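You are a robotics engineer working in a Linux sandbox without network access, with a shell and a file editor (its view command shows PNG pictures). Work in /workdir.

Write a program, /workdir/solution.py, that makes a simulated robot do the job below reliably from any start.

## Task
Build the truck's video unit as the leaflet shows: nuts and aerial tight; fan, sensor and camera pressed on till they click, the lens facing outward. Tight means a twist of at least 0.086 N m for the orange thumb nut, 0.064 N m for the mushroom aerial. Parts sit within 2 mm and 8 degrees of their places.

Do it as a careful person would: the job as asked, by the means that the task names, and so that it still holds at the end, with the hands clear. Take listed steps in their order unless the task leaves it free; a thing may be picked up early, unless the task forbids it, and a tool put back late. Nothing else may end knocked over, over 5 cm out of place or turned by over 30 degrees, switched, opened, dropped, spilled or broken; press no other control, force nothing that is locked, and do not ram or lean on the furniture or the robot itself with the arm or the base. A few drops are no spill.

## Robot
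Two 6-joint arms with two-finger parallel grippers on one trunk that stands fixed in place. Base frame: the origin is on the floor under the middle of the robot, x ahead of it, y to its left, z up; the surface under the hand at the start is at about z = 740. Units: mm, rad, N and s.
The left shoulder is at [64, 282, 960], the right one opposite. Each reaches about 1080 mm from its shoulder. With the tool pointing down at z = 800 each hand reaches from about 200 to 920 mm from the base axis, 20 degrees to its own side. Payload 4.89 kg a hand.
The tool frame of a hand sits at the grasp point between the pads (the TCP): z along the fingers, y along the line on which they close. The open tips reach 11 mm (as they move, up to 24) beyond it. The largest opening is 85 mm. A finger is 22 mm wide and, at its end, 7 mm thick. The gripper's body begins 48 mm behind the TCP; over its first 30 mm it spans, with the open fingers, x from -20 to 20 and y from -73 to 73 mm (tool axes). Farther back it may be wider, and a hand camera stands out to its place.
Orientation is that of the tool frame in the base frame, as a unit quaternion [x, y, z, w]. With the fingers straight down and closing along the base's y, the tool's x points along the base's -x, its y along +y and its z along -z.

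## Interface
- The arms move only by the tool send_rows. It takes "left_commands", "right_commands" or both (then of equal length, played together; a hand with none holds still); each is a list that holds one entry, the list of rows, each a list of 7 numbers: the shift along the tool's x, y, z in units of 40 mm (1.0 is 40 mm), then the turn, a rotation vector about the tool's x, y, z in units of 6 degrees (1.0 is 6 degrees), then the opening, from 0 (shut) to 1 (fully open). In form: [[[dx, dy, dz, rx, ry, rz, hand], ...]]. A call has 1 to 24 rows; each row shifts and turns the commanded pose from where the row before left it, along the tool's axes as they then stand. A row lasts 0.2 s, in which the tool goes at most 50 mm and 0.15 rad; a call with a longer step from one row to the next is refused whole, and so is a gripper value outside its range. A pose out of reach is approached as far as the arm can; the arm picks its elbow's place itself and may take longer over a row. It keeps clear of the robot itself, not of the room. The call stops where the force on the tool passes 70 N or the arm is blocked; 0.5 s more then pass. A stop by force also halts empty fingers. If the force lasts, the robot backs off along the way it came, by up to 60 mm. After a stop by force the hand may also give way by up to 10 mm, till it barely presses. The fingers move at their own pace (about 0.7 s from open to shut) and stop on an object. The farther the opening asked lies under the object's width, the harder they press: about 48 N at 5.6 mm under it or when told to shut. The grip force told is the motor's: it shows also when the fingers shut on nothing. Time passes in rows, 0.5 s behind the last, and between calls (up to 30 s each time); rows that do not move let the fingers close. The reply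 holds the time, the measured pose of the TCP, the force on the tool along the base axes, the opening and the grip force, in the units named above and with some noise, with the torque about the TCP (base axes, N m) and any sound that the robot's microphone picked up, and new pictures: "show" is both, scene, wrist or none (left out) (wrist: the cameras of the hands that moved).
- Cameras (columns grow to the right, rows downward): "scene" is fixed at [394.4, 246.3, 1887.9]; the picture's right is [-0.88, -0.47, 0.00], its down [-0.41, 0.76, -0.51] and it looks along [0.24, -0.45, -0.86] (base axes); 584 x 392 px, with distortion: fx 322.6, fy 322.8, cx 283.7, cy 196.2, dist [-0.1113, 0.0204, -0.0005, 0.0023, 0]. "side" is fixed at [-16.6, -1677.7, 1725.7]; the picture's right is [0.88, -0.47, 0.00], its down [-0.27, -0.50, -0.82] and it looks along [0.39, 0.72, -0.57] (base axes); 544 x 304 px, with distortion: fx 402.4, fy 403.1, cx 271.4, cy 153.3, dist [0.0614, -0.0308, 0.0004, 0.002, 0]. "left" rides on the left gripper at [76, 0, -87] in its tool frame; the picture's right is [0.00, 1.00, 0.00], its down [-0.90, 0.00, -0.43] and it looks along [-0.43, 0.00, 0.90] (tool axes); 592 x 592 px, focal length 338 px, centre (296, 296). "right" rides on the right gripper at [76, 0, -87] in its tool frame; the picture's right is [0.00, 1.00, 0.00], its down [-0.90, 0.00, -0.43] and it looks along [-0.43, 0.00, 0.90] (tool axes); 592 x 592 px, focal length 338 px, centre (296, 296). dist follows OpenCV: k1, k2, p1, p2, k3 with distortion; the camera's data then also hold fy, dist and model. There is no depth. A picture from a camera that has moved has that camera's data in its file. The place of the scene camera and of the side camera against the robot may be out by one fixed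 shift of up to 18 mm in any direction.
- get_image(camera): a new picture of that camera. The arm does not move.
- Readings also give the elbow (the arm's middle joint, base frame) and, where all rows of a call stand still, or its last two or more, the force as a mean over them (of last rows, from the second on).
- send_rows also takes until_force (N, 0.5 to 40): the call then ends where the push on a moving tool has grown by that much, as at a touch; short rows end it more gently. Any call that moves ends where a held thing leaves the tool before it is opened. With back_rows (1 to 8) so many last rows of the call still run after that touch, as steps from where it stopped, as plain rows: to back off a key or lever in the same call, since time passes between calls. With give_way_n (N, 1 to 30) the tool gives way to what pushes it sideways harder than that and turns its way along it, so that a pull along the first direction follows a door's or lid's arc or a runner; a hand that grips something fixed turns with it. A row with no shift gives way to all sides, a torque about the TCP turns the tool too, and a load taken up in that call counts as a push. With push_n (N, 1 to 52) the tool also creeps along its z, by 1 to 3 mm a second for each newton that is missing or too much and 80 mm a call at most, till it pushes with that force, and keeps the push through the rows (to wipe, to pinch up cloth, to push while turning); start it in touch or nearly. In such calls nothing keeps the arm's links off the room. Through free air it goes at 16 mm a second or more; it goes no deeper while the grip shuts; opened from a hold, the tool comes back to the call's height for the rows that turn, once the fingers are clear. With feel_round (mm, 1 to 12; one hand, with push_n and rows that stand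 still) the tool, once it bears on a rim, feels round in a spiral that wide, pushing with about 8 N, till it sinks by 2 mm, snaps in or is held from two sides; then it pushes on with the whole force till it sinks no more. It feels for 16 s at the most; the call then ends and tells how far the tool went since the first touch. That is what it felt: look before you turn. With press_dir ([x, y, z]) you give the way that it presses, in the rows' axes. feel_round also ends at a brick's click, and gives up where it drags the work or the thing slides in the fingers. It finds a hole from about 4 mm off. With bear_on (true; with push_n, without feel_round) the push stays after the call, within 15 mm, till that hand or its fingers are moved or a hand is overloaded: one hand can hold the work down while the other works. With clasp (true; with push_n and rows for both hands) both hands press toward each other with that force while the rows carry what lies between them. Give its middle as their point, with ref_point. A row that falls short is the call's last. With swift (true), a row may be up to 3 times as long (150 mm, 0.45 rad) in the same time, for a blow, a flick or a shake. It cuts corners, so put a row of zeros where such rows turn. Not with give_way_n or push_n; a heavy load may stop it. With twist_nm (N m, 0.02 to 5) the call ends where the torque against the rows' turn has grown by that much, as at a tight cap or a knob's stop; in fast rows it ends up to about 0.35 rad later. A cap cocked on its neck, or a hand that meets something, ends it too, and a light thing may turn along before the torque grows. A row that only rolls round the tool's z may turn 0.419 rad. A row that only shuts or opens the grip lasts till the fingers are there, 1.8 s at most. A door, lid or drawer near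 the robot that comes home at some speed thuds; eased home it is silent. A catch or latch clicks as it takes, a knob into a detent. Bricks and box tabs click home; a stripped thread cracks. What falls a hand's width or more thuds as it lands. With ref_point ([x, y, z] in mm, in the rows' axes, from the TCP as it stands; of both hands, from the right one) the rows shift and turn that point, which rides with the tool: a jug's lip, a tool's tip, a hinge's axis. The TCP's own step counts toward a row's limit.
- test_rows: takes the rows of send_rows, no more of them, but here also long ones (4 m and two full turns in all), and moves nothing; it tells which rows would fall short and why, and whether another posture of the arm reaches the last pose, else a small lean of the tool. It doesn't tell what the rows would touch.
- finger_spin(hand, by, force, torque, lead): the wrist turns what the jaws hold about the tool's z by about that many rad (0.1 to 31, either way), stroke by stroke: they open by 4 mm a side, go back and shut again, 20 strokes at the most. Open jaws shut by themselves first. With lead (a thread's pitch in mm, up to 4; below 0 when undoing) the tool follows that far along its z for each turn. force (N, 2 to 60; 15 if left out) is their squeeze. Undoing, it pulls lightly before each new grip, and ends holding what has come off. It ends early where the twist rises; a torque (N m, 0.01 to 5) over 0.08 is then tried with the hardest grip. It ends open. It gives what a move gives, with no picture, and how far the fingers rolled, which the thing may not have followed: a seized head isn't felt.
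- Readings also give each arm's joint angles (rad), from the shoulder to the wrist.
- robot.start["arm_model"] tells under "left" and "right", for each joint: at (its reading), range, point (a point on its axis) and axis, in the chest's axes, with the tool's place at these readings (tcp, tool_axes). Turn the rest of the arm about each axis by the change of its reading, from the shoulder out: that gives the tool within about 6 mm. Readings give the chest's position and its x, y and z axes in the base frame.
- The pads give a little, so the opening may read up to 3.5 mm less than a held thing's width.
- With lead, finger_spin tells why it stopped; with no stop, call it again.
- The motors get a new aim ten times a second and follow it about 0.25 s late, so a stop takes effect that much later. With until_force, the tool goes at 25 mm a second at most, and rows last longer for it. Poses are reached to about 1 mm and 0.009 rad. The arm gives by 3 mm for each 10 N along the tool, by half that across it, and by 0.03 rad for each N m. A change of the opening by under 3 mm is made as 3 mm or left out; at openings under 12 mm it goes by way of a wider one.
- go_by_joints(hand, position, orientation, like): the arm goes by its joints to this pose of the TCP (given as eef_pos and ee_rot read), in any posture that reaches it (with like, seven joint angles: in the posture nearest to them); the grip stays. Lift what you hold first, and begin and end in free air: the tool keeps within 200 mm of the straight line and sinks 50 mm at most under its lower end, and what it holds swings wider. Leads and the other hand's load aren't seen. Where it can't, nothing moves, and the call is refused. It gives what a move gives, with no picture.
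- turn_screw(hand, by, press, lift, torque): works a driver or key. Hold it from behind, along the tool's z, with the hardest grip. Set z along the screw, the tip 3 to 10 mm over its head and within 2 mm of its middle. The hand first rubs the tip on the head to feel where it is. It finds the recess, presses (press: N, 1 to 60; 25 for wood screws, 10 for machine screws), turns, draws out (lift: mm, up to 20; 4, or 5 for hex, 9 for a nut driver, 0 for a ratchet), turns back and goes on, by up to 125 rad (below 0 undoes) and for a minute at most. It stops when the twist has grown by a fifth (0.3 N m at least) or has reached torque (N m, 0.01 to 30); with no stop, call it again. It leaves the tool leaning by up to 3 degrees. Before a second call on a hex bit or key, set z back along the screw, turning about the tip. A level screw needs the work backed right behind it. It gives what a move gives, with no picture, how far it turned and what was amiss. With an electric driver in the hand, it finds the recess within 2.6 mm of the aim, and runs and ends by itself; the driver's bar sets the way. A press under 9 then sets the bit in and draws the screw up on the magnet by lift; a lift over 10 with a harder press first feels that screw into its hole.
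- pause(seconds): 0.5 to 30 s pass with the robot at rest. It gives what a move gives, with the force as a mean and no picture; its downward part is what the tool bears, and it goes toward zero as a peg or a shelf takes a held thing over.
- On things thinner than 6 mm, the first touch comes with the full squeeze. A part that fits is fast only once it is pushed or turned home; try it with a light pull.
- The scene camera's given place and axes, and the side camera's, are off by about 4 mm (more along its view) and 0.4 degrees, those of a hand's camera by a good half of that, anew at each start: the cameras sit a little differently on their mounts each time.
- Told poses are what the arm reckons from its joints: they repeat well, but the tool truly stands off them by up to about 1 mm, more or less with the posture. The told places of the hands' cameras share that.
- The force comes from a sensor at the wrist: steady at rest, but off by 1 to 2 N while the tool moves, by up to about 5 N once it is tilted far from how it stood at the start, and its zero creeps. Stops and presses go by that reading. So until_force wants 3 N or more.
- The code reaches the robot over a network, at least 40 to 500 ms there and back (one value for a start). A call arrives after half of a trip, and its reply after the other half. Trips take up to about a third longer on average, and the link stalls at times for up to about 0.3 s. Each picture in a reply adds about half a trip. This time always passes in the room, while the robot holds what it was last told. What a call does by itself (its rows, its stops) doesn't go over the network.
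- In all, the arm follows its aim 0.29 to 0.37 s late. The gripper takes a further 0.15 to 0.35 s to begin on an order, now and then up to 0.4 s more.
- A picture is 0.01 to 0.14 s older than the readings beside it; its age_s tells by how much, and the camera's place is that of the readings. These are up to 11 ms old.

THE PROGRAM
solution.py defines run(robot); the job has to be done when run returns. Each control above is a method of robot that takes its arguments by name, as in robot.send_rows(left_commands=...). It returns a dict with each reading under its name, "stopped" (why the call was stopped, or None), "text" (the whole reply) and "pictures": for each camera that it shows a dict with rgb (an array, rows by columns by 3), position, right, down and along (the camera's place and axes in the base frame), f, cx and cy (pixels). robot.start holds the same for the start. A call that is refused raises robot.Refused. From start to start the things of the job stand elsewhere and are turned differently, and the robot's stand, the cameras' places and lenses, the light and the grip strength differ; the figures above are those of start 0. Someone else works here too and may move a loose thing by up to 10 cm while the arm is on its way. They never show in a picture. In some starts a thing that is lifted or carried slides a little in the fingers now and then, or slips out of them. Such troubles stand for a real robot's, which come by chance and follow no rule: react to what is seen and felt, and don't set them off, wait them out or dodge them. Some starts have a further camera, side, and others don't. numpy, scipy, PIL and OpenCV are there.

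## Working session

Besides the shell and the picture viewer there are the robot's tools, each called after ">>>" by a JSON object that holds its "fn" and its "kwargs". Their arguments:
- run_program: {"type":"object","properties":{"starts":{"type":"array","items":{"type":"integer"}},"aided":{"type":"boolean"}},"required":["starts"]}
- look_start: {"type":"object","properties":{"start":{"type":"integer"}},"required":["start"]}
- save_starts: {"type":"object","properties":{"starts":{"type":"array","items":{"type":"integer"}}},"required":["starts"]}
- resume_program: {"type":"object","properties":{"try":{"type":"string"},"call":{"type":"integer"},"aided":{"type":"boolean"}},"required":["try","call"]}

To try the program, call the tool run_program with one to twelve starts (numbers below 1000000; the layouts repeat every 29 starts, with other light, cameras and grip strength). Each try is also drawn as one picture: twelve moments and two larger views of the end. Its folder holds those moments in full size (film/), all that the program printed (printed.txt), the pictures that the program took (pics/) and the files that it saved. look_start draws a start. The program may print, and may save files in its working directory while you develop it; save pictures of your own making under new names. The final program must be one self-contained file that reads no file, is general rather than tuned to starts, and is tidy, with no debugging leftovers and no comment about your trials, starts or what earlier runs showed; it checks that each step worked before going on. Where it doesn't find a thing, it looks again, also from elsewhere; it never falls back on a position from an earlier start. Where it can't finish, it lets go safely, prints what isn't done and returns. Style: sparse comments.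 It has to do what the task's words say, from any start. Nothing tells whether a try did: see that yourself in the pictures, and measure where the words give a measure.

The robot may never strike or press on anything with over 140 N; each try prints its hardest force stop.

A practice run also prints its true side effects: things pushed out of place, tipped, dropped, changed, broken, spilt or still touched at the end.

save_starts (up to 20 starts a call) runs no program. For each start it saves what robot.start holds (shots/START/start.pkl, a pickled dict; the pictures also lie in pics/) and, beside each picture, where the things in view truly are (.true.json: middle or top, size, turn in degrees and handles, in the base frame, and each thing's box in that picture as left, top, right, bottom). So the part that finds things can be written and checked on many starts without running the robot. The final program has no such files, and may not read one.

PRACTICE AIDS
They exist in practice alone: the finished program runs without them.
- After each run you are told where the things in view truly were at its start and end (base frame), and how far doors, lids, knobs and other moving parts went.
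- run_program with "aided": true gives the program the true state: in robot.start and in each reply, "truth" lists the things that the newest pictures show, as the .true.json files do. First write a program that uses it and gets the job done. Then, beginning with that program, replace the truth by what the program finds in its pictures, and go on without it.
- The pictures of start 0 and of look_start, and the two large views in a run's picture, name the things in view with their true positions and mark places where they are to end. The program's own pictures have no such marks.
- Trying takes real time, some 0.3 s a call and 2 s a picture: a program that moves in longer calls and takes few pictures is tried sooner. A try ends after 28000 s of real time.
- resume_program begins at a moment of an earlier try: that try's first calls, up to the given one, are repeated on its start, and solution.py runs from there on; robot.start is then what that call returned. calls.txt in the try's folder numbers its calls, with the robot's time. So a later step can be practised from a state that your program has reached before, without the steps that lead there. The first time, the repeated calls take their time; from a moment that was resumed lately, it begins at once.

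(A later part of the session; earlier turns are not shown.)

```bash
cd /workdir && cat p2_arm.py
```

```text
# ---------------------------------------------------------------- the arms

PITCH = .5


class Trouble(Exception):
    """A step went wrong in a way that a fresh look may mend."""


class Arm:
    def __init__(self, robot, side):
        self.robot, self.side, self.sign, self.eye = robot, side, 1 if side == 'left' else -1, Eye()
        model = robot.start['arm_model'][side]
        chest = Pose(np.transpose(robot.start['chest axes']), robot.start['chest position'])
        self.used = np.any(model['axis'], axis=1)
        self.zero, self.limits = np.array(model['at'])[self.used], np.array(model['range'])[self.used]
        self.pivots, self.axes = chest(model['point'])[self.used], (model['axis'] @ chest.R.T)[self.used]
        self.tool_at_zero = chest * Pose(nearest_rotation(np.transpose(model['tool_axes'])), model['tcp'])
        self.spin = np.sign(self.axes[5] @ self.tool_at_zero.R[:, 2])
        self.snaps = self.holds = 0
        self.read(robot.start)
        self.aim, self.grip = self.pose, min(self.opening, 85)

    def read(self, reply):
        def value(name):
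            return np.array(reply[f'{self.side}_{name}'], float)

        self.pose = Pose(Rotation.from_quat(value('ee_rot')).as_matrix(), value('eef_pos'))
        self.opening, self.force, self.joints = float(value('opening')), value('contact_force'), value('joint angles')[self.used]
        self.snaps += any(line.startswith('heard') and 'snap' in line for line in reply['text'].splitlines())
        return reply

    def forward(self, joints):
        link, pivots, axes = Pose(np.eye(3), np.zeros(3)), [], []
        for pivot, axis, turn in zip(self.pivots, self.axes, joints - self.zero):
            pivots.append(link(pivot))
            axes.append(link.R @ axis)
            R = rot(unit(axis) * turn)
            link = link * Pose(R, pivot - R @ pivot)
        return link * self.tool_at_zero, np.array(pivots), np.array(axes)

    def solve(self, pose):
        """Joint angles for the pose in the present posture, with some room to the limits and the table, or None."""
        joints = self.zero.copy()
        joints[5] += self.spin * np.radians(heading(self.tool_at_zero.R.T @ pose.R[:, 0]))
        stretched = 0
        for _ in range(25):
            tool, pivots, axes = self.forward(joints)
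            error = np.r_[pose.t - tool.t, 300 * rotvec(pose.R @ tool.R.T)]
            if np.linalg.norm(error) < .5:
                joints[5] = (joints[5] + np.pi) % (2 * np.pi) - np.pi
                room = np.minimum(joints - self.limits[:, 0], self.limits[:, 1] - joints)
                return joints if room.min() > .12 and room[5] > .25 and pivots[:, 2].min() > TABLE_Z + 100 else None
            J = np.vstack([np.cross(axes, tool.t - pivots).T, 300 * axes.T])
            step = np.linalg.solve(J.T @ J + 20 * np.eye(6), J.T @ error)
            joints += step * min(1, .5 / abs(step).max())
            stretched += joints[2] < .1
            joints[2] = max(joints[2], .1)
            if stretched > 2:
                return None

    def within_reach(self, pose):
        """The pose, drawn toward the shoulder as far as needed."""
        inward = unit((self.pivots[0] - pose.t) * [1, 1, 0])
        return next((p for p in (pose.shifted(inward * d) for d in range(0, 200, 8)) if self.solve(p) is not None), pose)

    def rows(self, target, pace):
        start = self.aim
        tilt = rotvec(swing(start.R[:, 2], target.R[:, 2]))
        roll = np.radians(heading(start.R.T @ rot(-tilt) @ target.R[:, 0]))
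        if abs(roll) > .1 and (goal := self.solve(target)) is not None:
            roll += 2 * np.pi * np.round((self.spin * (goal[5] - self.joints[5]) - roll) / (2 * np.pi))
        way = target.t - start.t
        count = int(np.ceil(max(np.linalg.norm(way) / pace, (np.linalg.norm(tilt) + abs(roll)) / .145, 1)))
        turns = [rot(tilt * s) @ start.R @ rot(EZ * roll * s) for s in np.linspace(0, 1, count + 1)]
        return [np.r_[a.T @ way / count / 40, rotvec(a.T @ b) / np.radians(6), self.grip / 85].tolist() for a, b in zip(turns, turns[1:])]

    def send(self, rows, **options):
        """Plays the rows and tells why they were stopped, if they were."""
        stopped = self.read(self.robot.send_rows(**{f'{self.side}_commands': [rows]}, **options))['stopped']
        if stopped:
            self.aim = self.pose
        if self.holds and (self.opening < self.holds - 4.5 or 'left the tool' in str(stopped)):
            self.holds, self.aim = 0, self.pose
            raise Trouble('the part slipped out of the fingers')
        return stopped

    def move(self, target, opening=None, pace=45, until=None):
        """Goes straight to the target; with until (N) it may end at a touch, and tells whether it did."""
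        self.grip = self.grip if opening is None else min(opening, 85)
        for _ in range(2):
            rows = self.rows(target, pace)
            for i in range(0, len(rows), 24):
                if stopped := self.send(rows[i:i + 24], **({'until_force': until} if until else {})):
                    if until:
                        return True
                    raise Trouble(f'the {self.side} arm was stopped: {stopped}')
            self.aim = target
            short = np.linalg.norm(self.pose.t - target.t) + 100 * np.linalg.norm(rotvec(self.pose.R @ target.R.T))
            if until or short < 5:
                return False
            if np.linalg.norm(self.force) > 12:
                break
            self.aim = self.pose
        raise Trouble(f'the {self.side} arm fell short')

    def lower(self, depth, until, pace=3):
        return self.move(self.aim.shifted(-EZ * depth), pace=pace, until=until)

    def rise(self, height):
        self.move(self.aim.shifted(EZ * height), pace=20)

    def settle(self, target, point=np.zeros(3), within=.5):
        """Goes to the target and trims until that point of the tool is in its place."""
        self.move(target)
        for _ in range(5):
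            miss = target(point) - self.pose(point)
            if np.hypot(*miss[:2]) < within and abs(miss[2]) < 1.2:
                break
            self.send(self.rows(self.aim.shifted(.6 * miss), 45))
            self.aim = self.aim.shifted(.6 * miss)

    def push(self, force, rows=6, roll=0, **options):
        """Presses straight down, rolling by that much (rad) in each row."""
        row = [0, 0, 0, 0, 0, roll / np.radians(6), self.grip / 85]
        stopped = self.send([row] * rows, push_n=force, press_dir=(self.pose.R.T @ -EZ).tolist(), **options)
        if not stopped:
            self.aim = self.pose.shifted(-EZ * .46 * np.clip(self.force[2], 0, force))  # the aim stays where the arm's give left it
        return stopped

    def jaws(self, opening):
        self.grip, self.holds = min(opening, 85), 0
        self.send([[0.] * 6 + [self.grip / 85]])

    def twirl(self, by, torque):
        reply = self.read(self.robot.finger_spin(hand=self.side, by=by, force=30, torque=torque, lead=PITCH))
        self.aim, self.grip = self.pose, self.opening
        return reply

    def upward_force(self):
        self.read(self.robot.pause(seconds=.5))
        return self.force[2]

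    def look(self):
        self.read(self.robot.pause(seconds=.5))
        return View(self.robot.get_image(camera=self.side)['pictures'][self.side], self.eye, self.pose, self.opening)


# ---------------------------------------------------------------- room for the hand

def hand_points(shut, opened):
    """Points on the hand's outside while it closes from one opening to the other: FINGERS on the fingers, then the rest."""
    w, far, t, elbow = shut / 2 + .5, opened / 2, tip_z(shut), 62 + .13 * opened
    finger = np.vstack([box(np.linspace(-11, 11, 7), np.linspace(w, far + 7, 4), [t]),
                        box((-11, 11), (w, far + 7), t - np.arange(4, 33, 4)), box((-8, 0, 8), [far + 12.5], t - np.arange(6, 33, 5))])
    link = [box((-17, 0, 17), [y], [z]) for y, z in np.linspace((far + 30, t - 40), (elbow, -57), 4)]
    rest = np.vstack([box((-15, 0, 15), far + np.array([2, 15]), [t - 40]), box((-19, 19), np.linspace(7, elbow - 8, 4), (-48, -62)),
                      box((-56, -42, 56, 70, 84), (7, 20), [-80]), box((-56, 94), (7, 20), (-92, -104, -116))] + link)
    mirror = [1, -1, 1]
    return np.vstack([finger, finger * mirror, rest, rest * mirror, ring(38, -80, n=12), ring(50, -170, n=8), ring(90, -250, n=8)])


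FINGERS = 2 * (28 + 32 + 18)


def widened(heights, radius):
    return cv2.dilate(heights, cv2.getStructuringElement(cv2.MORPH_ELLIPSE, (2 * radius + 1,) * 2))


def read_grid(grid, origin, points):
    """The values at these points of a grid that spans a square metre."""
    cell = np.clip(np.round((points[..., :2] - origin) * len(grid) / 1000), 0, len(grid) - 1).astype(int)
    return grid[cell[..., 1], cell[..., 0]]


class Clutter:
    """How high unknown things may stand round the work, carved down by the pictures, on a 4 mm grid."""

    def __init__(self, centre):
        self.origin, self.heights = centre[:2] - 500, np.full((250, 250), 100, np.float32)

    def carve(self, view, known):
        bare = np.uint8(view.mask('wood') | view.mask('white')) | view.cover(known, 4)
        unseen = cv2.morphologyEx(1 - bare, cv2.MORPH_OPEN, np.ones((5, 5), np.uint8)) | view.hidden
        for up in range(0, 100, 8):
            rows, columns = np.nonzero(self.heights > up)
            points = np.c_[self.origin + 4 * np.c_[columns, rows], np.full(len(rows), TABLE_Z + 3 + up)]
            empty = view.sees(view.project(points), unseen)
            self.heights[rows[empty], columns[empty]] = up

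    def lift(self, points):
        """How far the points must rise to clear it."""
        return max((TABLE_Z + read_grid(widened(self.heights, 2), self.origin, points) - points[:, 2]).max(), 0)


class Room:
    """Heights of the known things on a millimetre grid, with the clutter round them."""

    def __init__(self, mount, hulls, clutter):
        self.mount, self.origin, self.table = mount, clutter.origin, mount.t[2] - PLATE[2] - BOARD[2]
        heights = np.full((1000, 1000), self.table, np.float32)
        for h in sorted(hulls, key=lambda h: h[:, 2].max()):
            cv2.fillConvexPoly(heights, cv2.convexHull(np.int32((h[:, :2] - self.origin) * 8)), float(h[:, 2].max()), shift=3)
        self.heights = {reach: widened(heights, reach) for reach in (1, 4, 9)}
        self.clutter = [widened(clutter.heights, reach) for reach in (1, 4)]

    def over(self, points, reach):
        """How high the points are over the known things within that reach of them."""
        return points[..., 2] - read_grid(self.heights[reach], self.origin, points)

    def gap(self, hand, reach=1):
        return min(self.over(hand[:FINGERS], reach).min(), self.over(hand[FINGERS:], 9).min() - 2)

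    def risk(self, points):
        """How far the points stray into what no picture has shown empty, or toward the leaflet behind the board."""
        up = points[..., 2] - self.table
        inside, beside = (up < read_grid(grid, self.origin, points) for grid in self.clutter)
        doubt = (inside + .4 * beside * (up > 25)) * np.interp(up, (40, 50), (1, .4))
        beyond = (points[..., 0] - self.mount.t[0] - 160 - .45 * up) * (up > 35)
        return 3 * np.sqrt(doubt.sum(-1)) + np.maximum(beyond, 0).max(-1) / 4


# ---------------------------------------------------------------- grasps

# width between the pads, the closing axes, the points that the pads should cover, and how low on the part the tips may go
Grip = namedtuple('Grip', 'width axes contact floor')
Grasp = namedtuple('Grasp', 'pose grip axis cost risk')
AROUND = ring(1, 0, n=36)
SPARE = 7  # how much wider than a part the jaws open


def side_grip(width, low, high, floor):
    return Grip(width, AROUND, box([0], [0], np.linspace(low, high, 6)), floor)


def end_grip(length):
    return Grip(length, [EZ, -EZ], ring(3.5, length / 2, n=6), None)


def block_grips(width, high):
    return [Grip(width, [EY, -EY], box((-6, 6), [0], (6, high)), 4), Grip(width, [EX, -EX], box([0], (-6, 6), (6, high)), 4)]


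GRIPS = {
    'grommet': [side_grip(11.5, 3, 9, 1.3), end_grip(10)],
    'standoff': [side_grip(10, 5, 13, 2.5), end_grip(14)],
    'nut': [side_grip(16, 5, 19, 12.5), end_grip(20)],
    'aerial': [side_grip(22, 52, 63, 49), side_grip(8, 22, 32, None)],
    'fan': [side_grip(32, 4, 10, 1.5)],
    'sensor': [side_grip(24, 3.5, 8, 1.3)],
    'camera': [Grip(24, [EY, -EY], box((-6, 6), [0], (12, 24)), 6), Grip(29.5, [EX, -EX], box([-4.75], (-4, 4), (14, 22)), None)],
    'green board': block_grips(18, 11),
    'purple board': block_grips(24, 11),
}


def tool_axes(closing, pointing):
    pointing = unit(pointing - closing * (closing @ pointing))
    return np.c_[np.cross(closing, pointing), closing, pointing]


def way_up(tool):
    """The steepest way up, per millimetre of height, on which the pads stay as far from a part as they are."""
    way = EZ - tool.R[:, 1] * tool.R[2, 1]
    return way / way[2]


def plan_grasp(arm, part, room, shun):
    """The best way for this arm to take the part, or None; shun holds closing directions that have failed."""
    upright = angle(part.axis, EZ) < 50
    options = []
    for grip in GRIPS[part.kind]:
        contact = part.pose(grip.contact)
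        points, tip = hand_points(grip.width, grip.width + SPARE), tip_z(grip.width)
        for axis in grip.axes:
            closing = part.pose.R @ axis
            if abs(closing[2]) > .62:
                continue
            square = [tool_axes(closing, -part.axis)] if upright and grip.floor else []
            for R in square + [about(closing, lean) @ tool_axes(closing, -EZ) for lean in (0, 8, -8, 16, -16, 28, -28, 38, -38)]:
                askew = angle(R[:, 2], -part.axis)
                for aside in (0, 6, -6):
                    depth = (contact @ R[:, 2]).max() - contact.mean(0) @ R[:, 2] + min(.45 * grip.width + 2, 7)
                    pose = Pose(R, contact.mean(0) + R @ [aside, 0, depth - tip])
                    if square:
                        pose = pose.shifted(R[:, 2] * min(part.pose.inv()(pose(points[:28]))[:, 2].min() - grip.floor, 0))
                    for _ in range(2):
                        pose = pose.shifted(-R[:, 2] * max(1.1 - room.gap(pose(points)), 0) / -R[2, 2])
                    local, hand = pose.inv()(contact), pose(points)
                    cover = np.clip(np.minimum(tip - local[:, 2], 11.5 - abs(local[:, 0])) / 2.5, 0, 1).mean()
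                    cover = min(cover * (2.2 if part.kind == 'nut' and upright else 1), 1)
                    if cover < .3 or min(room.gap(hand + way_up(pose) * up) for up in (0, 10, 22)) < .5:
                        continue
                    cost = (25 * (1 - cover) + .12 * angle(R[:, 2], -EZ) + .5 * abs(aside) + 6 * (grip.floor is None)
                            - .6 * min(room.gap(hand, 4), 0) + .015 * angle(R[:, 0], -EX) + sum(10 * abs(closing @ s) ** 4 for s in shun))
                    if 'board' in part.kind or part.kind == 'camera':
                        cost += 6 * (R[:, 0] @ part.pose.R[:, 1] > .7)  # the wrist would be at its stop over the mount
                    if upright:
                        cost += 7 * (askew > 1 or aside != 0)
                    elif part.kind not in ROUND:
                        cost += .5 * max(askew - 55, 0) + 20 * (askew > 100 and R[:, 2] @ part.pose.R[:, 0] < -.1)  # not lens down
                    elif part.kind not in SPACERS:
                        cost += 6 * (R[:, 0] @ part.axis < 0)
                    risk = room.risk(hand)
                    options.append(Grasp(pose, grip, axis, cost + 1.6 * risk, risk))
    return next((g for g in sorted(options, key=lambda g: g.cost) if arm.solve(g.pose) is not None), None)
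```

```bash
cd /workdir && sed -n 1,300p p3_job.py
```

```text
# ---------------------------------------------------------------- the job

# where a part goes on the mount, and the heights of its underside: when home, when it first bears, surely on its pins, and on top of them
Step = namedtuple('Step', 'kind x y seat bears inside entry')
STEPS = ([Step('grommet', x, y, 0, 0, h - 3, h) for x, y, h in PINS[:4]] + [Step('green board', 0, 0, 10, 10, 30, 40)]
         + [Step('standoff', x, y, 12, 12, h - 3, h) for x, y, h in PINS[:4]] + [Step('purple board', 0, 0, 26, 26, 30, 40)]
         + [Step('nut', x, y, 28, 31, 36, 40) for x, y, _ in PINS[:2]]
         + [Step('fan', 0, 0, 38.5, 40.3, 43, 46), Step('camera', -58, 0, 0, 1.3, 5, 8), Step('sensor', 58, -17, 0, 2, 5, 7.5),
            Step('aerial', *JACK, 4, 7, 11, 12)])
TIGHT = {'nut': .086, 'aerial': .064}
TIGHT_MARGIN = {'nut': 1.75, 'aerial': 1.5}
CLICKS = ('fan', 'camera', 'sensor')
SLANT = 40  # the hand's lean when it takes a lying part that is to be stood up
SLANT_TIP = {'grommet': -1, 'standoff': 0, 'nut': 8, 'aerial': 51}  # where along that part the finger tips go
SPIN_TIP = {'nut': 43, 'aerial': 58}  # the finger tips' height over the plate when they turn a part


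class Job:
    def __init__(self, robot):
        self.robot = robot
        self.arms = {side: Arm(robot, side) for side in ('left', 'right')}
        self.arm = self.mount = self.clutter = self.held = self.grasp = self.lost_at = None
        self.plate_z, self.loose, self.placed, self.failed = {}, [], [], []
        self.searches = self.retries = 0
        self.chance = np.random.default_rng(0)

    # ---- moving about

    def park(self, arm):
        arm.move(Pose(arm.aim.R, np.r_[arm.aim.t[:2], max(arm.aim.t[2], 900)]))
        arm.move(Pose(DOWN, [430, 430 * arm.sign, 1050]))

    def use(self, side):
        arm = self.arms[side]
        if arm is not self.arm:
            self.park(self.arms['left' if side == 'right' else 'right'])
            self.arm = arm
            if side in self.plate_z:
                self.mount.t[2] = self.plate_z[side]
        return arm

    def aloft(self, tool):
        """The pose, raised until hand and load pass over the whole unit."""
        points = np.vstack([hand_points(0, 85)] + (self.held.hulls() if self.held else []))
        ceiling = self.mount.t[2] + max([56] + [p.highest() + 9 for p in self.placed])
        return tool.shifted(EZ * max(ceiling - tool(points)[:, 2].min(), 0))

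    def travel(self, target, opening=None):
        """Up, across, and to a halt at or above the target."""
        arm, start, end = self.arm, self.aloft(self.arm.aim), self.aloft(target)
        hand = np.vstack([hand_points(w, w) for w in np.linspace(arm.grip, opening or arm.grip, 3)])
        lift = max(self.clutter.lift(start(hand) * (1 - s) + end(hand) * s) for s in np.linspace(0, 1, 16))
        if start.t[2] + lift > arm.aim.t[2] + 3:
            arm.move(start.shifted(EZ * lift), pace=25)
        arm.move(end.shifted(EZ * lift), opening)

    def look_from(self, tool):
        self.travel(self.arm.within_reach(self.aloft(tool)), None if self.held else 85)
        return self.arm.look()

    def facing(self, tool, point, slope):
        """The pose, aloft and shifted so that the camera sees the point at that slope to the fingers' direction."""
        tool = self.aloft(tool)
        sight = tool.R @ [-slope, 0, 1]
        return tool.shifted(point - tool(LENS) - sight * (point[2] - tool(LENS)[2]) / sight[2])

    def whim(self):
        """A little chance in the choices, so that a failed one isn't simply repeated."""
        return 2 * self.retries * self.chance.random()

    # ---- what is known of the place

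    def mounted(self):
        return [self.mount(h) for h in FITTINGS + [h for p in self.placed for h in p.hulls()]]

    def things(self, without=None):
        return [self.mount(h) for h in FIXTURE] + self.mounted() + [h for p in self.loose if p is not without for h in p.hulls()]

    def room(self, without=None):
        return Room(self.mount, self.things(without), self.clutter)

    def above(self, spot, size, margin=0):
        return (abs(self.mount.inv()(spot)[:2]) < size[:2] / 2 + margin).all()

    def in_bounds(self, spot):
        x, y, _ = spot - self.mount.t
        return -320 < x < 190 and abs(y) < 400

    def note(self, parts, views):
        noted = []
        for part in parts:
            near = best_views(views, part.middle) or views
            level = self.mount.t[2] - PLATE[2] - (0 if self.above(part.middle, BOARD) else BOARD[2])
            part = lay_flat(part, near, level)
            if 'board' in part.kind:
                square_up(part, near)
            noted.append(part)
        self.loose = noted + [p for p in self.loose
                              if all(np.linalg.norm(p.middle - q.middle) > (20 if p.kind == q.kind else 6) for q in noted)]
        for view in views:
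            self.clutter.carve(view, self.things()[1:])
        return noted

    # ---- looking

    def locate_mount(self):
        arm = self.use('right')
        for x, y in ((620, -20), (520, 60), (720, 60), (620, -200), (600, 200)):
            arm.move(arm.within_reach(Pose(DOWN, [x, y, 1060])), 85)
            self.mount = find_mount(arm.look())
            if self.mount:
                self.clutter = Clutter(self.mount.t)
                return
        raise Trouble('the mount was not found')

    def get_bearings(self, side):
        arm = self.use(side)
        views = []
        for R in (about(EZ, -75), about(EY, -22), np.eye(3), about(EX, -22 * arm.sign), about(EZ, 75)):
            R = R @ DOWN
            views.append(self.look_from(Pose(R, self.mount.t - R @ (LENS + 190 * unit(np.array([-.26, 0, .97]))))))
        learn_wood(arm.eye, self.mount, views)
        self.mount = calibrate(arm.eye, self.mount, views)
        self.plate_z[side] = self.mount.t[2]
        self.survey([(-60, 60 * arm.sign), (-60, 200 * arm.sign), (70, 200 * arm.sign), (70, 60 * arm.sign)], views[2:3])

    def survey(self, places, views=(), yaw=0):
        """Looks down from these places round the mount and notes the loose parts."""
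        views = list(views) + [self.look_from(Pose(about(EZ, yaw) @ DOWN, self.mount.t + [x, y, 140])) for x, y in places]
        self.note(find_parts(views, self.in_bounds, self.mounted()), views)

    def inspect(self, spot, kind):
        """Two close views of a spot; returns the parts of that kind that they show."""
        arm = self.arm
        for yaw in np.array([0, 45, 90, 135]) * arm.sign + 35 * (self.retries % 3):
            R = about(EZ, -yaw) @ DOWN
            over = np.r_[spot[:2], self.mount.t[2] + 95 + 25 * self.above(spot, PLATE, 20)]
            poses = [Pose(R, over - R @ [x, y, 0]) for x, y in ((68, 0), (0, 30 * arm.sign))]
            if all(arm.solve(p) is not None and p.t[0] < self.mount.t[0] + 175 for p in poses):
                break
        views = [self.look_from(p) for p in poses]
        self.loose = [p for p in self.loose if np.hypot(*(p.middle - spot)[:2]) > 45]
        found = find_parts(views, lambda s: self.in_bounds(s) and np.hypot(*(s - spot)[:2]) < 130, self.mounted())
        if self.above(spot, PLATE, 30) and not any(p.kind == kind for p in found):
            found += self.fallen_on_mount(views, kind)
        return [p for p in self.note(found, views) if p.kind == kind]

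    def fallen_on_mount(self, views, kind):
        alike = [p for p in self.placed if CLUES[p.kind][0] == CLUES[kind][0]]
        known = [self.mount(h) for h in FITTINGS[-1:] + [h for p in alike for h in p.hulls()]]
        found = find_parts(views, lambda s: self.above(s, PLATE, 30), known, [kind], self.mount.t[2] + np.array([0, 12, 26, 38]))
        seats = np.array([self.mount([x, y, 0])[:2] for x, y, _ in PINS[:4]])
        return [p for p in found if p.score > .25 and np.linalg.norm(seats - p.middle[:2], axis=1).min() > 4]

    def missing(self, kind):
        return sum(p.kind == kind for p in self.loose + self.placed) < sum(step.kind == kind for step in STEPS)

    def search(self, kind):
        """Looks where a part was last lost, or else over all the work, from new places each time."""
        if self.lost_at is not None:
            spot, self.lost_at = self.lost_at, None
            x, y, _ = spot - self.mount.t
            self.survey([(min(x + dx, 130), y + dy) for dx, dy in ((-10, -45), (70, 45))])
            if self.above(spot, PLATE, 70) and self.missing(kind):
                self.inspect(self.mount.t, kind)
            return
        self.searches += 1
        shift, yaw = [(0, 0), (-45, 30), (25, -30), (-100, 0)][self.searches // 2 % 4]
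        arm = self.use(self.arm.side if self.searches % 2 else 'left' if self.arm.side == 'right' else 'right')
        self.survey([(x + shift, y * arm.sign) for x, y in ((-70, 20), (-70, 170), (-70, 300), (60, 300), (60, 170), (60, 20))], yaw=yaw)
        if self.missing(kind):
            self.inspect(self.mount([40 * (-1) ** self.searches, 0, 0]), kind)

    def locate(self, kind):
        """A loose part of that kind, just seen from close by."""
        def bother(part):
            far_side = (part.middle[1] > 0) != (self.arm.side == 'left')
            doubt = 10 * max(.35 - part.score, 0) + (not part.flat) + max(part.middle[0] - self.mount.t[0] - 150, 0) / 5
            return far_side + doubt + 3 * len(self.shunned(part)) + 2 * (angle(part.axis, EZ) > 20)

        for _ in range(8):
            known = [p for p in self.loose if p.kind == kind]
            if not known or self.lost_at is not None:
                self.search(kind)
                continue
            part = min(known, key=bother)
            if abs(part.middle[1]) > 60 and np.hypot(*(part.middle - self.arm.pivots[0])[:2]) > 780:
                self.use('left' if part.middle[1] > 0 else 'right')
            elif len(self.shunned(part)) == 2 and abs(part.middle[1]) < 150:
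                self.use('left' if self.arm.side == 'right' else 'right')
            seen = [p for p in self.inspect(part.middle, kind) if np.hypot(*(p.middle - part.middle)[:2]) < 35]
            if seen:
                return min(seen, key=lambda p: np.linalg.norm(p.middle - part.middle))
            self.lost_at = part.middle
        raise Trouble(f'no {kind} was found')

    def shunned(self, part):
        return [closing for spot, closing in self.failed if np.linalg.norm(spot - part.middle) < 12]

    def check_hold(self, view):
        """Measures how the part sits in the hand, and takes it out of the view."""
        tool = view.tool
        held = self.held.within(tool)
        sink = 3 if 'board' in held.kind else .3
        turns = (0, -8, 8) if held.kind in DISCS else ()

        def trial(slid, turned, freedom, merit):
            start = held.pose.turned(about(tool.R[:, 1], turned), held.pose(self.grasp.grip.contact.mean(0))).shifted(tool.R[:, 0] * slid)
            part = fit(held.kind, start, [view], (3, .7, sink), (.01, freedom, 1), tool.R, (7, 5, 3, 2, 2))
            return part.score * merit, part

        _, best = max([trial(0, 0, .01, 1)] + [trial(slid, 0, .01, .85) for slid in (-3.5, 3.5)]
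                      + [trial(0, turned, 5, .85) for turned in turns], key=lambda t: t[0])
        if best.score > .12:
            self.held = best.within(tool.inv())
        view.hidden = view.hidden | view.cover(self.held.within(tool).hulls(), 6)

    def check_mount(self, view, added=()):
        """Measures where the mount stands now; tells whether the view showed it well."""
        seen = max((fit('plate', self.mount, [view], (4, 4, .05), (.01, .01, 3), spans=spans, riders=[*self.placed, *added])
                    for spans in ((5, 3, 2, 2), (12, 8, 5, 3, 2, 2), (24, 16, 10, 6, 3, 2))), key=lambda p: p.score)
        if seen.score > .13:
            self.mount = seen.pose
        return seen.score > .13

    def find_mount_again(self):
        arm = self.arm
        arm.move(self.aloft(arm.aim))
        arm.move(arm.within_reach(Pose(DOWN, self.mount.t + [20, 0, 230])))
        view = arm.look()
        seen = find_mount(view)
        if seen:
            turn = (heading(seen.R[:, 0]) - heading(self.mount.R[:, 0]) + 90) % 180 - 90
            self.mount = Pose(about(EZ, turn) @ self.mount.R, np.r_[seen.t[:2], self.mount.t[2]])
        if not self.check_mount(view):
            raise Trouble('the mount is not where it was')

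    # ---- taking and setting down

    def take(self, part):
        arm, room = self.arm, self.room()
        grasp = plan_grasp(arm, part, self.room(without=part), self.shunned(part))
        self.failed.append((part.middle, EZ if grasp is None else grasp.pose.R[:, 1]))
        if grasp is None:
            raise Trouble(f'there is no way to take the {part.kind}')
        hand = grasp.pose(hand_points(grasp.grip.width, grasp.grip.width + SPARE))
        drop = 5 + max(-room.gap(hand, 4), part.highest() - hand[:, 2].min())
        ready = grasp.pose.shifted(way_up(grasp.pose) * drop)
        self.travel(ready, grasp.grip.width + SPARE)
        if grasp.risk > .5 and arm.move(ready, pace=5, until=5):
            raise Trouble(f'the hand met something near the {part.kind}')
        arm.settle(ready, EZ * 24, within=.7)
        self.close_on(part, grasp, drop)
        self.failed.pop()

    def close_on(self, part, grasp, drop):
        arm = self.arm
        if arm.move(arm.aim.shifted(-way_up(grasp.pose) * drop), pace=3, until=4):
            if arm.pose.t[2] > grasp.pose.t[2] + 2.5:
                raise Trouble(f'the fingers met something over the {part.kind}')
            arm.rise(.8)
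        arm.jaws(0)
        if not -3.5 < arm.opening - grasp.grip.width < 1.5:
            raise Trouble(f'the fingers did not get the {part.kind}')
        pose = arm.pose.inv() * part.pose
        middle, closing = pose(grasp.grip.contact.mean(0)), pose.R @ grasp.axis
        self.held = Part(part.kind, pose.turned(swing(closing, EY * np.sign(closing[1])), middle).shifted(-EY * middle[1]))
        self.grasp, arm.holds, self.lost_at = grasp, arm.opening, None
        self.loose.remove(part)

    def let_go(self):
        self.arm.jaws(self.grasp.grip.width + SPARE)
        self.held = None

    def level_attitude(self, lean):
        """The held part's rotation with its axis as nearly that far from upright as the hand can bring it."""
        axis = self.held.axis
        askew = angle(axis, -EZ)
        across = EY if abs(axis[1]) < .5 else EX
        lean = np.clip(lean, askew - 52, askew + 55)
        up = min((about(across, a) @ axis for a in (lean, -lean)), key=lambda u: u[2] - .1 * u[0])
        return swing(DOWN @ up, EZ) @ DOWN @ self.held.pose.R

    def free_place(self, attitude, holds):
        """A pose on the open board for the held part in that attitude, with room for the hand in each of the holds."""
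        arm, room, kind, grip = self.arm, self.room(), self.held.kind, self.grasp.grip
        level = room.table + BOARD[2]
        spots = self.mount(box(np.arange(-210, 211, 15), np.arange(-75, 76, 15), [-PLATE[2]]))
        wish = (self.mount.t + [0, 130 * arm.sign, 0] + arm.pose.t) / 2
        spots = spots[np.argsort(np.linalg.norm(spots - wish, axis=1) + [30 * self.whim() for _ in spots])]
        hand = hand_points(grip.width, grip.width + SPARE)
        for radius in (grip.width / 2 + 28, grip.width / 2 + 14):
            disc = np.vstack([ring(r, 0, n=int(r)) for r in np.arange(4, radius, 5)])
            for spot in spots[(abs(room.over(spots[:, None] + disc, 4)) < .5).all(1)]:
                places = []
                for yaw in range(0, 360, 30):
                    part = Part(kind, Pose(about(EZ, yaw) @ attitude, spot))
                    part.pose.t += np.r_[(spot - part.pose(grip.contact.mean(0)))[:2], level - part.lowest()]
```

```bash
cd /workdir && sed -n 300,570p p3_job.py; cat dev.py; cat n1.py; cat rp.py
```

```text
                    part.pose.t += np.r_[(spot - part.pose(grip.contact.mean(0)))[:2], level - part.lowest()]
                    tools = [part.pose * h.inv() for h in holds]
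                    body = np.vstack(part.hulls())
                    points = np.vstack([t(hand) for t in tools] + [body])
                    over = room.over(points, 9)
                    open_board = points[:, 2] - over < level + .5
                    if (open_board | (over > 8)).all() and abs(room.over(body, 1) - body[:, 2] + level).max() < .5 and room.risk(points) < .5:
                        places.append((angle(tools[0].R[:, 0], arm.pose.R[:, 0]), yaw, part.pose, tools))
                for _, _, pose, tools in sorted(places):
                    if all(arm.solve(t) is not None and arm.solve(self.aloft(t)) is not None for t in tools):
                        return pose
        raise Trouble('there is no free place on the board')

    def set_down(self, place):
        """Lowers the held part till it touches the board, opens, and returns the part as it then rests."""
        arm = self.arm
        self.check_hold(self.look_from(place * self.held.pose.inv()))
        arm.move((place * self.held.pose.inv()).shifted(EZ * 12), pace=25)
        if not arm.lower(20, until=3):
            raise Trouble('the board was not felt')
        part = self.held.within(arm.pose)
        part.pose.t[2] = place.t[2]
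        part.score = 1
        self.let_go()
        self.loose.append(part)
        return part

    def put_aside(self):
        """Sets the held part down on the board, turned as near to the way that it is wanted as may be."""
        held, kind = self.held, self.held.kind
        askew, tilt = angle(held.axis, -EZ), angle(self.arm.pose.R @ held.axis, EZ)
        if kind not in ROUND or kind in SPACERS and askew < 35 and tilt < 50:
            lean, holds = 90 * (askew > 100), [held.pose]
        else:
            lean, holds = resting_tilt(kind), [held.pose, Pose(about(EZ, 180), np.zeros(3)) * held.pose]
        self.set_down(self.free_place(self.level_attitude(lean), holds))

    def slant(self):
        """Lays the part down and takes it again with the hand leaning toward its top, so that it can be stood up."""
        arm, held, grip = self.arm, self.held, self.grasp.grip
        axis, up = about(EY, SLANT) @ EX, about(EY, SLANT) @ -EZ
        rise = 11 * np.sin(np.radians(SLANT)) + 1.2 - grip.width / 2
        hold = Pose(swing(held.axis, axis) @ held.pose.R, EZ * tip_z(grip.width) - axis * SLANT_TIP[held.kind] - up * rise)
        part = self.set_down(self.free_place(self.level_attitude(resting_tilt(held.kind)), [held.pose, hold]))
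        part.pose = part.pose.turned(swing(part.axis, unit(part.axis * [1, 1, 0]) + EZ * .06 * (held.kind == 'aerial')), part.middle)
        part.pose.t[2] += self.mount.t[2] - PLATE[2] - part.lowest()
        tool = part.pose * hold.inv()
        arm.rise(3)
        arm.settle(tool.shifted(EZ * 3), EZ * 24, within=.7)
        self.close_on(part, self.grasp._replace(pose=tool), 3)

    def fetch(self, kind):
        """Ends with a part of that kind in the hand, held so that it can go onto its pin."""
        for _ in range(4):
            part = self.locate(kind)
            self.take(part)
            held, grip, tilt = self.held, self.grasp.grip, angle(part.axis, EZ)
            if kind in SPACERS and (held.axis[0] < 0 if abs(tilt - 90) < 40 else tilt > 90):
                held.pose = held.pose * Pose(DOWN, EZ * HEIGHT[kind])
            tips = held.pose.inv()(hand_points(grip.width, grip.width)[:28])[:, 2].min()
            if kind in ROUND and grip.floor and abs(tilt - 90) < 40:
                if held.axis[0] > 0 and (part.flat or kind != 'nut'):
                    return self.slant()
            elif kind != 'nut' and grip.floor and angle(held.axis, -EZ) < 20 and -1.5 < tips - grip.floor < 3:
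                return None
            self.put_aside()
        raise Trouble(f'the {kind} could not be taken the right way up')

    # ---- fitting

    def sighting(self, seat):
        """From where the camera sees the unit with the hand turned as it will be at that seat."""
        tool = self.mount * seat * self.held.pose.inv()
        return self.facing(tool, self.mount([0, 0, 10]), .22 + .0036 * angle(tool.R[:, 2], -EZ))

    def seat_for(self, step):
        """The held part's pose on the mount (in the mount's frame), and how far short of it the fingers must stop."""
        arm, room, width = self.arm, self.room(), self.grasp.grip.width
        hand, options = hand_points(width, width + SPARE), []
        for yaw in [0] if step.kind == 'camera' else [0, 180] if 'board' in step.kind else range(0, 360, 10):
            seat = Pose(about(EZ, yaw), [step.x, step.y, step.bears])
            tool = self.mount * seat * self.held.pose.inv()
            short = max(.8 - room.gap(tool(hand)), 0)
            points = tool(hand) + EZ * short
            cost = (.6 * short - .3 * min(room.gap(points, 4), 0) + room.risk(points) + 3 * max(-tool.R[0, 2], 0) + self.whim()
                    + .006 * angle(tool.R[:, 0], arm.pose.R[:, 0]) + .01 * np.linalg.norm(self.sighting(seat).t - arm.pose.t)
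                    + 30 * ('board' in step.kind and yaw > 0))
            if short < (step.entry - step.bears - 7 if step.kind in SPACERS else 1.5):
                options.append((cost, yaw, seat, short, tool))
        for _, _, seat, short, tool in sorted(options):
            if all(arm.solve(pose) is not None for pose in (tool, self.aloft(tool), self.sighting(seat))):
                return seat, short
        self.put_aside()
        raise Trouble(f'the {step.kind} does not reach its place as it is held')

    def height(self):
        """The height of the held part's underside over the plate."""
        return self.arm.pose(self.held.pose.t)[2] - self.mount.t[2]

    def caught(self, unloaded):
        """Tries the held part with a light pull: one that has caught on its pin lifts the loose mount, and is set back."""
        arm = self.arm
        arm.move(arm.pose.shifted(EZ * 3.5), pace=2)
        heavy = arm.upward_force() < unloaded - .7
        if heavy:
            arm.lower(5, until=5, pace=2)
        return heavy

    def thread_on(self, step):
        """Brings the held part down its pin till it bears; returns its pose on the mount."""
        arm = self.arm
        for _ in range(3):
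            seat, short = self.seat_for(step)
            view = self.look_from(self.sighting(seat))
            self.check_hold(view)
            if not self.check_mount(view):
                self.find_mount_again()
            hover = (self.mount * seat * self.held.pose.inv()).shifted(EZ * (step.entry - step.bears + 8))
            self.travel(hover)
            arm.settle(hover, self.held.pose.t)
            goal, unloaded = step.bears + short, arm.upward_force()
            if not arm.lower(12, until=8, pace=2) and arm.force[2] < unloaded + 3:
                arm.lower(self.height() - goal + (1.5 if short < .5 else 0), until=8, pace=4 if step.kind in SPACERS else 3)
            if self.height() > goal + 2.5:
                arm.push(12, rows=5 + int(self.height() - goal) // 4)
            early = self.height() - step.entry
            if self.height() > step.inside and early < 3:
                arm.push(8, rows=2, feel_round=4)
            if self.height() < step.inside or self.caught(unloaded):
                return seat
            if early > 1.2:  # it hangs lower in the fingers than was thought: shift it along the line of sight
                sight = self.held.middle - LENS
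                self.held.pose = self.held.pose.shifted(sight * min(early, 8) / -(arm.pose.R @ sight)[2])
            self.retries += 1
        self.put_aside()
        raise Trouble(f'the {step.kind} did not go onto its pin')

    def confirm(self, step, seat):
        """Looks whether the part that was let go sits on its pin."""
        arm, place = self.arm, self.mount(seat.t)
        yaws = sorted(range(-90, 91, 45), key=lambda a: angle(about(EZ, a) @ -EX, arm.pose.R[:, 0]))
        for yaw in yaws[:3]:
            view = self.look_from(self.facing(Pose(about(EZ, yaw) @ DOWN, place + EZ * 70), place, .4))
            if not self.check_mount(view, [Part(step.kind, seat)]):
                self.find_mount_again()
            lifts = range(0, int(step.entry - step.bears) - 4, 4) if step.kind in SPACERS else [0]
            if any(self.sits(step.kind, self.mount * seat.shifted(EZ * up), view) for up in lifts):
                self.placed.append(Part(step.kind, seat))
                return
        self.lost_at = place
        raise Trouble(f'the {step.kind} does not sit on its pin')

    def sits(self, kind, pose, view):
        seen = fit(kind, pose, [view], (1, 1, 2), (3, 3, 3), spans=(4, 3, 2))
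        top, least = (ring(19, 2), .3) if 'board' in kind else (ring(.37 * GRIPS[kind][0].width, HEIGHT[kind] - 1), .55)
        shown = view.share('white' if kind == 'camera' else CLUES[kind][0], seen.pose(top), glare=240) > least
        return shown and seen.score > {'standoff': 0, 'nut': .1}.get(kind, .18) and np.linalg.norm(seen.pose.t - pose.t) < 3.5

    def come_down_on(self, step, tips, opening, roll=0):
        """Takes the empty hand to above a mounted part, with its wrist near that roll; returns the pose with the tips at that height."""
        arm = self.arm
        poses = [Pose(about(EZ, yaw) @ DOWN, self.mount([step.x, step.y, tips + tip_z(opening)])) for yaw in range(0, 360, 15)]
        rolls = [(abs(arm.spin * q[5] - roll), i) for i, p in enumerate(poses) if (q := arm.solve(p)) is not None]
        if not rolls:
            raise Trouble(f'the {step.kind} is out of reach')
        self.travel(poses[min(rolls)[1]], opening)
        return poses[min(rolls)[1]]

    def tighten(self, step):
        arm, width = self.arm, GRIPS[step.kind][0].width
        tool = self.come_down_on(step, SPIN_TIP[step.kind], width + SPARE, roll=-2)
        drop = step.bears + HEIGHT[step.kind] + 4 - SPIN_TIP[step.kind]
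        arm.settle(tool.shifted(EZ * drop), EZ * 24)
        if arm.lower(drop, until=5):
            raise Trouble(f'the fingers met something over the {step.kind}')
        arm.jaws(0)
        if abs(arm.opening - width) > 3:
            raise Trouble(f'the fingers did not get the {step.kind}')
        arm.push(5, rows=12, roll=.3, twist_nm=TIGHT[step.kind])
        arm.jaws(width + SPARE)
        stops = 0
        for _ in range(7):
            arm.settle(Pose(arm.pose.R, tool.t), EZ * 24)
            reply = arm.twirl(3 if stops else 18, TIGHT_MARGIN[step.kind] * TIGHT[step.kind])
            if 'nothing' in reply['text']:
                break
            stops = stops + 1 if 'rose to the torque' in reply['text'] else 0
            if stops == 2:
                return
        raise Trouble(f'the {step.kind} did not come tight')

    def clicked(self):
        return any(arm.snaps for arm in self.arms.values())

    def press(self, step):
        """Presses on the part with the shut fingers till it clicks."""
        arm = self.arm
        arm.settle(self.come_down_on(step, step.bears + HEIGHT[step.kind] + 5, 0, arm.spin * arm.joints[5]), EZ * 24)
        arm.lower(9, until=5)
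        for force in (30, 52, 52):
            arm.push(force, rows=8)
            if self.clicked():
                return
        raise Trouble(f'the {step.kind} did not click')

    def install(self, index):
        step = STEPS[index]
        if len(self.placed) > index:
            seat = self.placed.pop().pose
        else:
            if not self.held:
                self.fetch(step.kind)
            seat = self.thread_on(step)
            if step.kind in CLICKS:
                self.arm.push(15)
            self.let_go()
        self.confirm(step, seat)
        if step.kind in TIGHT:
            self.tighten(step)
        elif step.kind in CLICKS and not self.clicked():
            self.press(step)
        self.placed[-1].pose.t[2] = step.seat

    def recover(self):
        arm = self.arm
        self.retries += 1
        if not arm.holds:
            self.held, self.lost_at = None, arm.pose(EZ * 24) if self.lost_at is None else self.lost_at
            if arm.grip == 0:
                arm.jaws(arm.opening + SPARE)
        arm.move(self.aloft(arm.aim), pace=20)

    def persist(self, action, *details):
        for tries_left in range(6, -1, -1):
            try:
                if tries_left < 6 and self.mount:
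                    self.recover()
                return action(*details)
            except (Trouble, self.robot.Refused) as trouble:
                print(f'{trouble}{"; trying again" if tries_left else ""}')
        raise Trouble('no try is left')

    def build(self, index):
        self.retries = 0
        for arm in self.arms.values():
            arm.snaps = 0
        self.persist(self.install, index)

    def withdraw(self):
        if self.held:
            self.put_aside()
        self.park(self.arm)


def run(robot):
    job, done = Job(robot), 0
    try:
        job.persist(job.locate_mount)
        for side in ('right', 'left'):
            job.persist(job.get_bearings, side)
        while done < len(STEPS):
            job.build(done)
            done += 1
    except Trouble:
        print('Not done:', ', '.join(step.kind for step in STEPS[done:]))
    try:
        job.persist(job.withdraw)
    except Trouble:
        print('The hands are not clear.')


# ======== DEV ONLY ========
import pickle, time, traceback, sys, os
np.set_printoptions(precision=2, suppress=True, linewidth=200)
LOG = None
def log(*a):
    print(*a, file=LOG, flush=True)
def fmt(x):
    if isinstance(x, Pose): return 'P(%.1f %.1f %.1f|z%s h%.0f)' % (*x.t, np.round(x.R[:, 2], 2), heading(x.R[:, 0]))
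    if isinstance(x, Part): return '<%s %.1f %.1f %.1f ax%s s%.2f low%.1f>' % (x.kind, *x.middle, np.round(x.axis, 2), x.score, x.lowest())
    if isinstance(x, Grasp): return 'G(%s w%g cost%.1f risk%.1f)' % (fmt(x.pose), x.grip.width, x.cost, x.risk)
    if isinstance(x, Step): return 'Step%s' % (tuple(x),)
    if isinstance(x, (list, tuple)): return '[' + ', '.join(fmt(y) for y in x[:20]) + ']'
    if isinstance(x, (float, np.floating)): return '%.2f' % x
    if isinstance(x, (View, Room, Arm)): return type(x).__name__
    if isinstance(x, np.ndarray): return str(x).replace('\n', '')
    return str(x)
class Proxy:
    def __init__(s, r): s.r = r; s.start = r.start; s.Refused = r.Refused; s.n = BASE; s.truth = []; s.t = 0
    def __getattr__(s, name):
        def call(**k):
            o = getattr(s.r, name)(**k); s.n += 1; s.t = o.get('t', s.t)
            if s.t > CAP: raise KeyboardInterrupt('time cap')
            if 'truth' in o and name == 'get_image': s.truth = o['truth']
            side = k.get('hand') or k.get('camera') or ('left' if 'left_commands' in k else 'right' if 'right_commands' in k else JOB.arm.side if JOB.arm else 'right')
            if name == 'get_image':
                log('      #%d picture %s' % (s.n, side))
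                PICS.append(dict(n=s.n, side=side, pic={a: b for a, b in o['pictures'][side].items() if a != 'rgb'}, truth=o.get('truth'), tool=(JOB.arm.pose.R, JOB.arm.pose.t), w=JOB.arm.opening,
                                 eye=(JOB.arm.eye.offset, JOB.arm.eye.wood), held=JOB.held and (JOB.held.kind, JOB.held.pose.R, JOB.held.pose.t), mount=JOB.mount and (JOB.mount.R, JOB.mount.t.copy()), ctx=list(STACK), placed=[(p.kind, p.pose.R, p.pose.t.copy()) for p in JOB.placed]))
            elif name != 'pause':
                kk = {a: (len(b[0]) if 'commands' in a else b) for a, b in k.items() if a != 'press_dir'}
                extra = [l for l in o['text'].split('\n') if not l.startswith(('left_', 'right_', 't:', 'chest')) and l.strip() and 'joints allow' not in l]
                log('      #%d t%.1f %s %s -> %s F%s w%.1f %s' % (s.n, s.t, '' if name == 'send_rows' else name, ' '.join('%s=%s' % (a.replace('_commands', ''), b) for a, b in kk.items()), o[side + '_eef_pos'], o[side + '_contact_force'], o[side + '_opening'], ('T%s ' % o[side + '_ft_torque'] if name != 'send_rows' or 'push_n' in k else '') + ' | '.join(extra).replace('the force on the tool changed by as much as was asked; the commanded pose now lies on the row\'s line, as far along as the tool got','TOUCH').replace(' (left hand)','')[:600]))
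            return o
        return call
STACK = []; PICS = []; BASE = 0; JOB = None
def trace(owner, name, after=None):
    f = getattr(owner, name) if isinstance(owner, type) else owner[name]
    def g(*a, **k):
        if name == 'install': checkpoint(a[1])
        log(' ' * len(STACK) + '>', name, fmt([x for x in a if not isinstance(x, (RealJob, Arm, Room, View))]) if name != 'note' else '')
        STACK.append(name)
        try: r = f(*a, **k)
        except Trouble as e:
            if not hasattr(e, 'told'): log('!!! TROUBLE', e); e.told = 1
            raise
        finally: STACK.pop()
        x = after(a[0], r) if after else '' if r is None else fmt(r)
        if x: log(' ' * len(STACK) + '<', name, x)
        return r
    setattr(owner, name, g) if isinstance(owner, type) else owner.__setitem__(name, g)
def near_truth(job, p):
    T = [t for t in job.robot.truth if p.kind.split()[0] in t['name']]
    if not T: return ''
    t = min(T, key=lambda t: np.linalg.norm(p.middle - t['centre']))
    return ' truth %s tilt %s yaw %s' % (t['centre'], t['tilt'], t['yaw'])
CLASSES = ('Pose', 'Part', 'Arm', 'Eye', 'Clutter')
def checkpoint(index):
    import zlib
    def enc(x):
        if type(x).__name__ in CLASSES: return {'__c': type(x).__name__, 'id': id(x), 'd': enc({k: v for k, v in x.__dict__.items() if k != 'robot'})}
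        if isinstance(x, (Grasp, Grip)): return {'__t': type(x).__name__, 'v': enc(list(x))}
        if isinstance(x, dict): return {k: enc(v) for k, v in x.items()}
        if isinstance(x, (list, tuple)): return [enc(v) for v in x]
        return x
    open('ck_%d.z' % JOB.robot.n, 'wb').write(zlib.compress(pickle.dumps(enc(dict(JOB.__dict__, robot=None, index=index))), 1))
    pickle.dump(PICS, open('pics.pkl', 'wb'))
    log('CHECKPOINT call', JOB.robot.n, 'step', index, 't%.0f' % JOB.robot.t, 'cpu %.0f' % time.process_time())
def restore(path, robot):
    import zlib
    seen = {}
    def dec(x):
        if isinstance(x, dict) and '__t' in x: return globals()[x['__t']](*dec(x['v']))
        if isinstance(x, dict) and '__c' in x:
            if x['id'] not in seen:
                seen[x['id']] = o = object.__new__(globals()[x['__c']]); o.__dict__ = dec(x['d'])
            return seen[x['id']]
        if isinstance(x, dict): return {k: dec(v) for k, v in x.items()}
        if isinstance(x, list): return [dec(v) for v in x]
        return x
    job = object.__new__(Job); job.__dict__ = dec(pickle.loads(zlib.decompress(open(path, 'rb').read())))
    job.robot = robot
    for a in job.arms.values(): a.robot = robot
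    return job
for n in 'install fetch take slant set_down put_aside free_place seat_for thread_on height inspect search recover get_bearings press tighten confirm find_mount_again fallen_on_mount withdraw'.split():
    if hasattr(Job, n): trace(Job, n)
trace(Job, 'locate', lambda j, r: fmt(r) + near_truth(j, r))
trace(Job, 'note')
trace(Job, 'sits')
trace(Job, 'check_hold', lambda j, r: fmt(j.held))
trace(Job, 'close_on', lambda j, r: fmt(j.held))
trace(Job, 'check_mount', lambda j, r: fmt(j.mount) + ' yaw %.2f %s' % (heading(j.mount.R[:, 0]), r))
trace(globals(), 'plan_grasp')
real_run, RealJob = run, Job
def run(robot):
    global LOG, JOB, BASE, Job
    LOG = open('log.txt', 'w')
    if RESUME: BASE = int(RESUME.split('ck_')[1][:-2])
    p = Proxy(robot)
    try:
        if RESUME:
            JOB = restore(RESUME, p)
            for index in range(JOB.index, min(STOP, len(STEPS))):
                JOB.build(index)
            JOB.withdraw()
        else:
            JOB = RealJob(p); Job = lambda r: JOB
            del STEPS[STOP:]
            real_run(p)
            if 'extra' in globals(): extra(JOB)
    except BaseException:
        log(traceback.format_exc()); print(traceback.format_exc()[-300:])
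    pickle.dump(PICS, open('pics.pkl', 'wb'))
    print('placed', len(JOB.placed), 't %.0f' % p.t, 'cpu %.0f' % time.process_time())
from rp import *
import sys
run,s,name,lo,hi=sys.argv[1],int(sys.argv[2]),sys.argv[3],int(sys.argv[4]),int(sys.argv[5])
kind=NAME[name]; ims=[]
for m in pics(run,s):
    if lo<=m['n']<=hi and m.get('truth') and m['mount']:
        M=m['mount'][1]
        for t in m['truth']:
            c=np.array(t['centre'])
            if t['name']==name and np.hypot(*(c-M)[:2])>35:
                v=mkview(run,s,m); u=v.project(c)
                if not v.sees(u): continue
                z=TABLE_Z+3+(18 if kind=='camera' else 8)
                pa=[(round(a),np.round(sp-c)[:2]) for sp,a,y in patches(v,v.mask(CLUES[kind][0])&(v.hidden==0),z) if np.hypot(*(sp-c)[:2])<30 and a>20]
                print(m['n'],m['ctx'][-1],c,np.round(c-M),t['tilt'],pa)
                im=cropat(v.rgb,u,40*338/v.depth(c),160); mk=cropat(np.uint8(v.mask(CLUES[kind][0]))*255,u,40*338/v.depth(c),160)
                ims.append(np.vstack([label(im,str(m['n'])),np.dstack([mk]*3)]))
save(grid(ims[:24],8))
import pickle,zlib,glob,cv2,numpy as np,os,re
import core
from core import *
np.set_printoptions(precision=2,suppress=True,linewidth=200)
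def D(run,s): return '/workdir/runs/%s_start%d/'%(run,s)
def pics(run,s):
    P=pickle.load(open(D(run,s)+'pics.pkl','rb'))
    F=sorted((f for f in glob.glob(D(run,s)+'pics/*.png') if '/000_' not in f),key=lambda f:int(f.split('/')[-1].split('_')[0]))
    for m,f in zip(P,F): m['file']=f
    return P
def mkview(run,s,m,eye=None):
    f=m['file']
    pic=dict(m['pic'],rgb=cv2.imread(f)[...,::-1].copy())
    if eye is None: eye=Eye(); eye.offset,eye.wood=m['eye']
    v=View(pic,eye,Pose(*m['tool']),m['w']); v.meta=m
    return v
def restore(run,s,call):
    seen={}
    def dec(x):
        if isinstance(x,dict) and '__t' in x: return getattr(core,x['__t'])(*dec(x['v']))
        if isinstance(x,dict) and '__c' in x:
            if x['id'] not in seen:
                seen[x['id']]=o=object.__new__(getattr(core,x['__c'])); o.__dict__=dec(x['d'])
            return seen[x['id']]
        if isinstance(x,dict): return {k:dec(v) for k,v in x.items()}
        if isinstance(x,list): return [dec(v) for v in x]
        return x
    cks=sorted(int(f.split('ck_')[1][:-2]) for f in glob.glob(D(run,s)+'ck_*.z'))
    c=max([c for c in cks if c<=call] or cks[:1])
    job=object.__new__(Job); job.__dict__=dec(pickle.loads(zlib.decompress(open(D(run,s)+'ck_%d.z'%c,'rb').read())))
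    return job
def grid(ims,cols):
    ims=list(ims)
    while len(ims)%cols: ims.append(ims[0]*0)
    return np.vstack([np.hstack(ims[i:i+cols]) for i in range(0,len(ims),cols)])
def cropat(im,u,h,n):
    A=np.array([[n/(2*h),0,n/2-.5-u[0]*n/(2*h)],[0,n/(2*h),n/2-.5-u[1]*n/(2*h)]])
    return cv2.warpAffine(im,A,(n,n),flags=cv2.INTER_CUBIC)
def draw(view,part,h=None,n=200,centre=None,gain=1):
    c=part.middle if centre is None else centre
    u=view.project(c); h=(h or 12+HEIGHT[part.kind]*.45+(22 if 'board' in part.kind else 8 if part.kind in('fan','sensor') else 0))*338/view.depth(c)
    im=cropat(np.uint8(np.clip(view.rgb*float(gain),0,255)),u,h,n).copy(); k=n/(2*h)
    for p,X,nn in outline(SHAPES[part.kind],part.pose,view):
        for q in (view.project(X)-u)*k+n/2-.5: cv2.circle(im,tuple(np.int32(q*8)),6,(0,255,255),-1,cv2.LINE_AA,3)
    return im
def label(im,t,y=12): cv2.putText(im,t,(3,y),0,.42,(0,0,0),3); cv2.putText(im,t,(3,y),0,.42,(255,255,255),1); return im
def save(im,f='v/a.png'): cv2.imwrite('/workdir/'+f,im[...,::-1])
NAME={'red grommet':'grommet','brass standoff':'standoff','orange thumb nut':'nut','mushroom aerial':'aerial','green power board':'green board','purple transmitter board':'purple board','round fan':'fan','yellow position sensor':'sensor','white camera':'camera'}
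```

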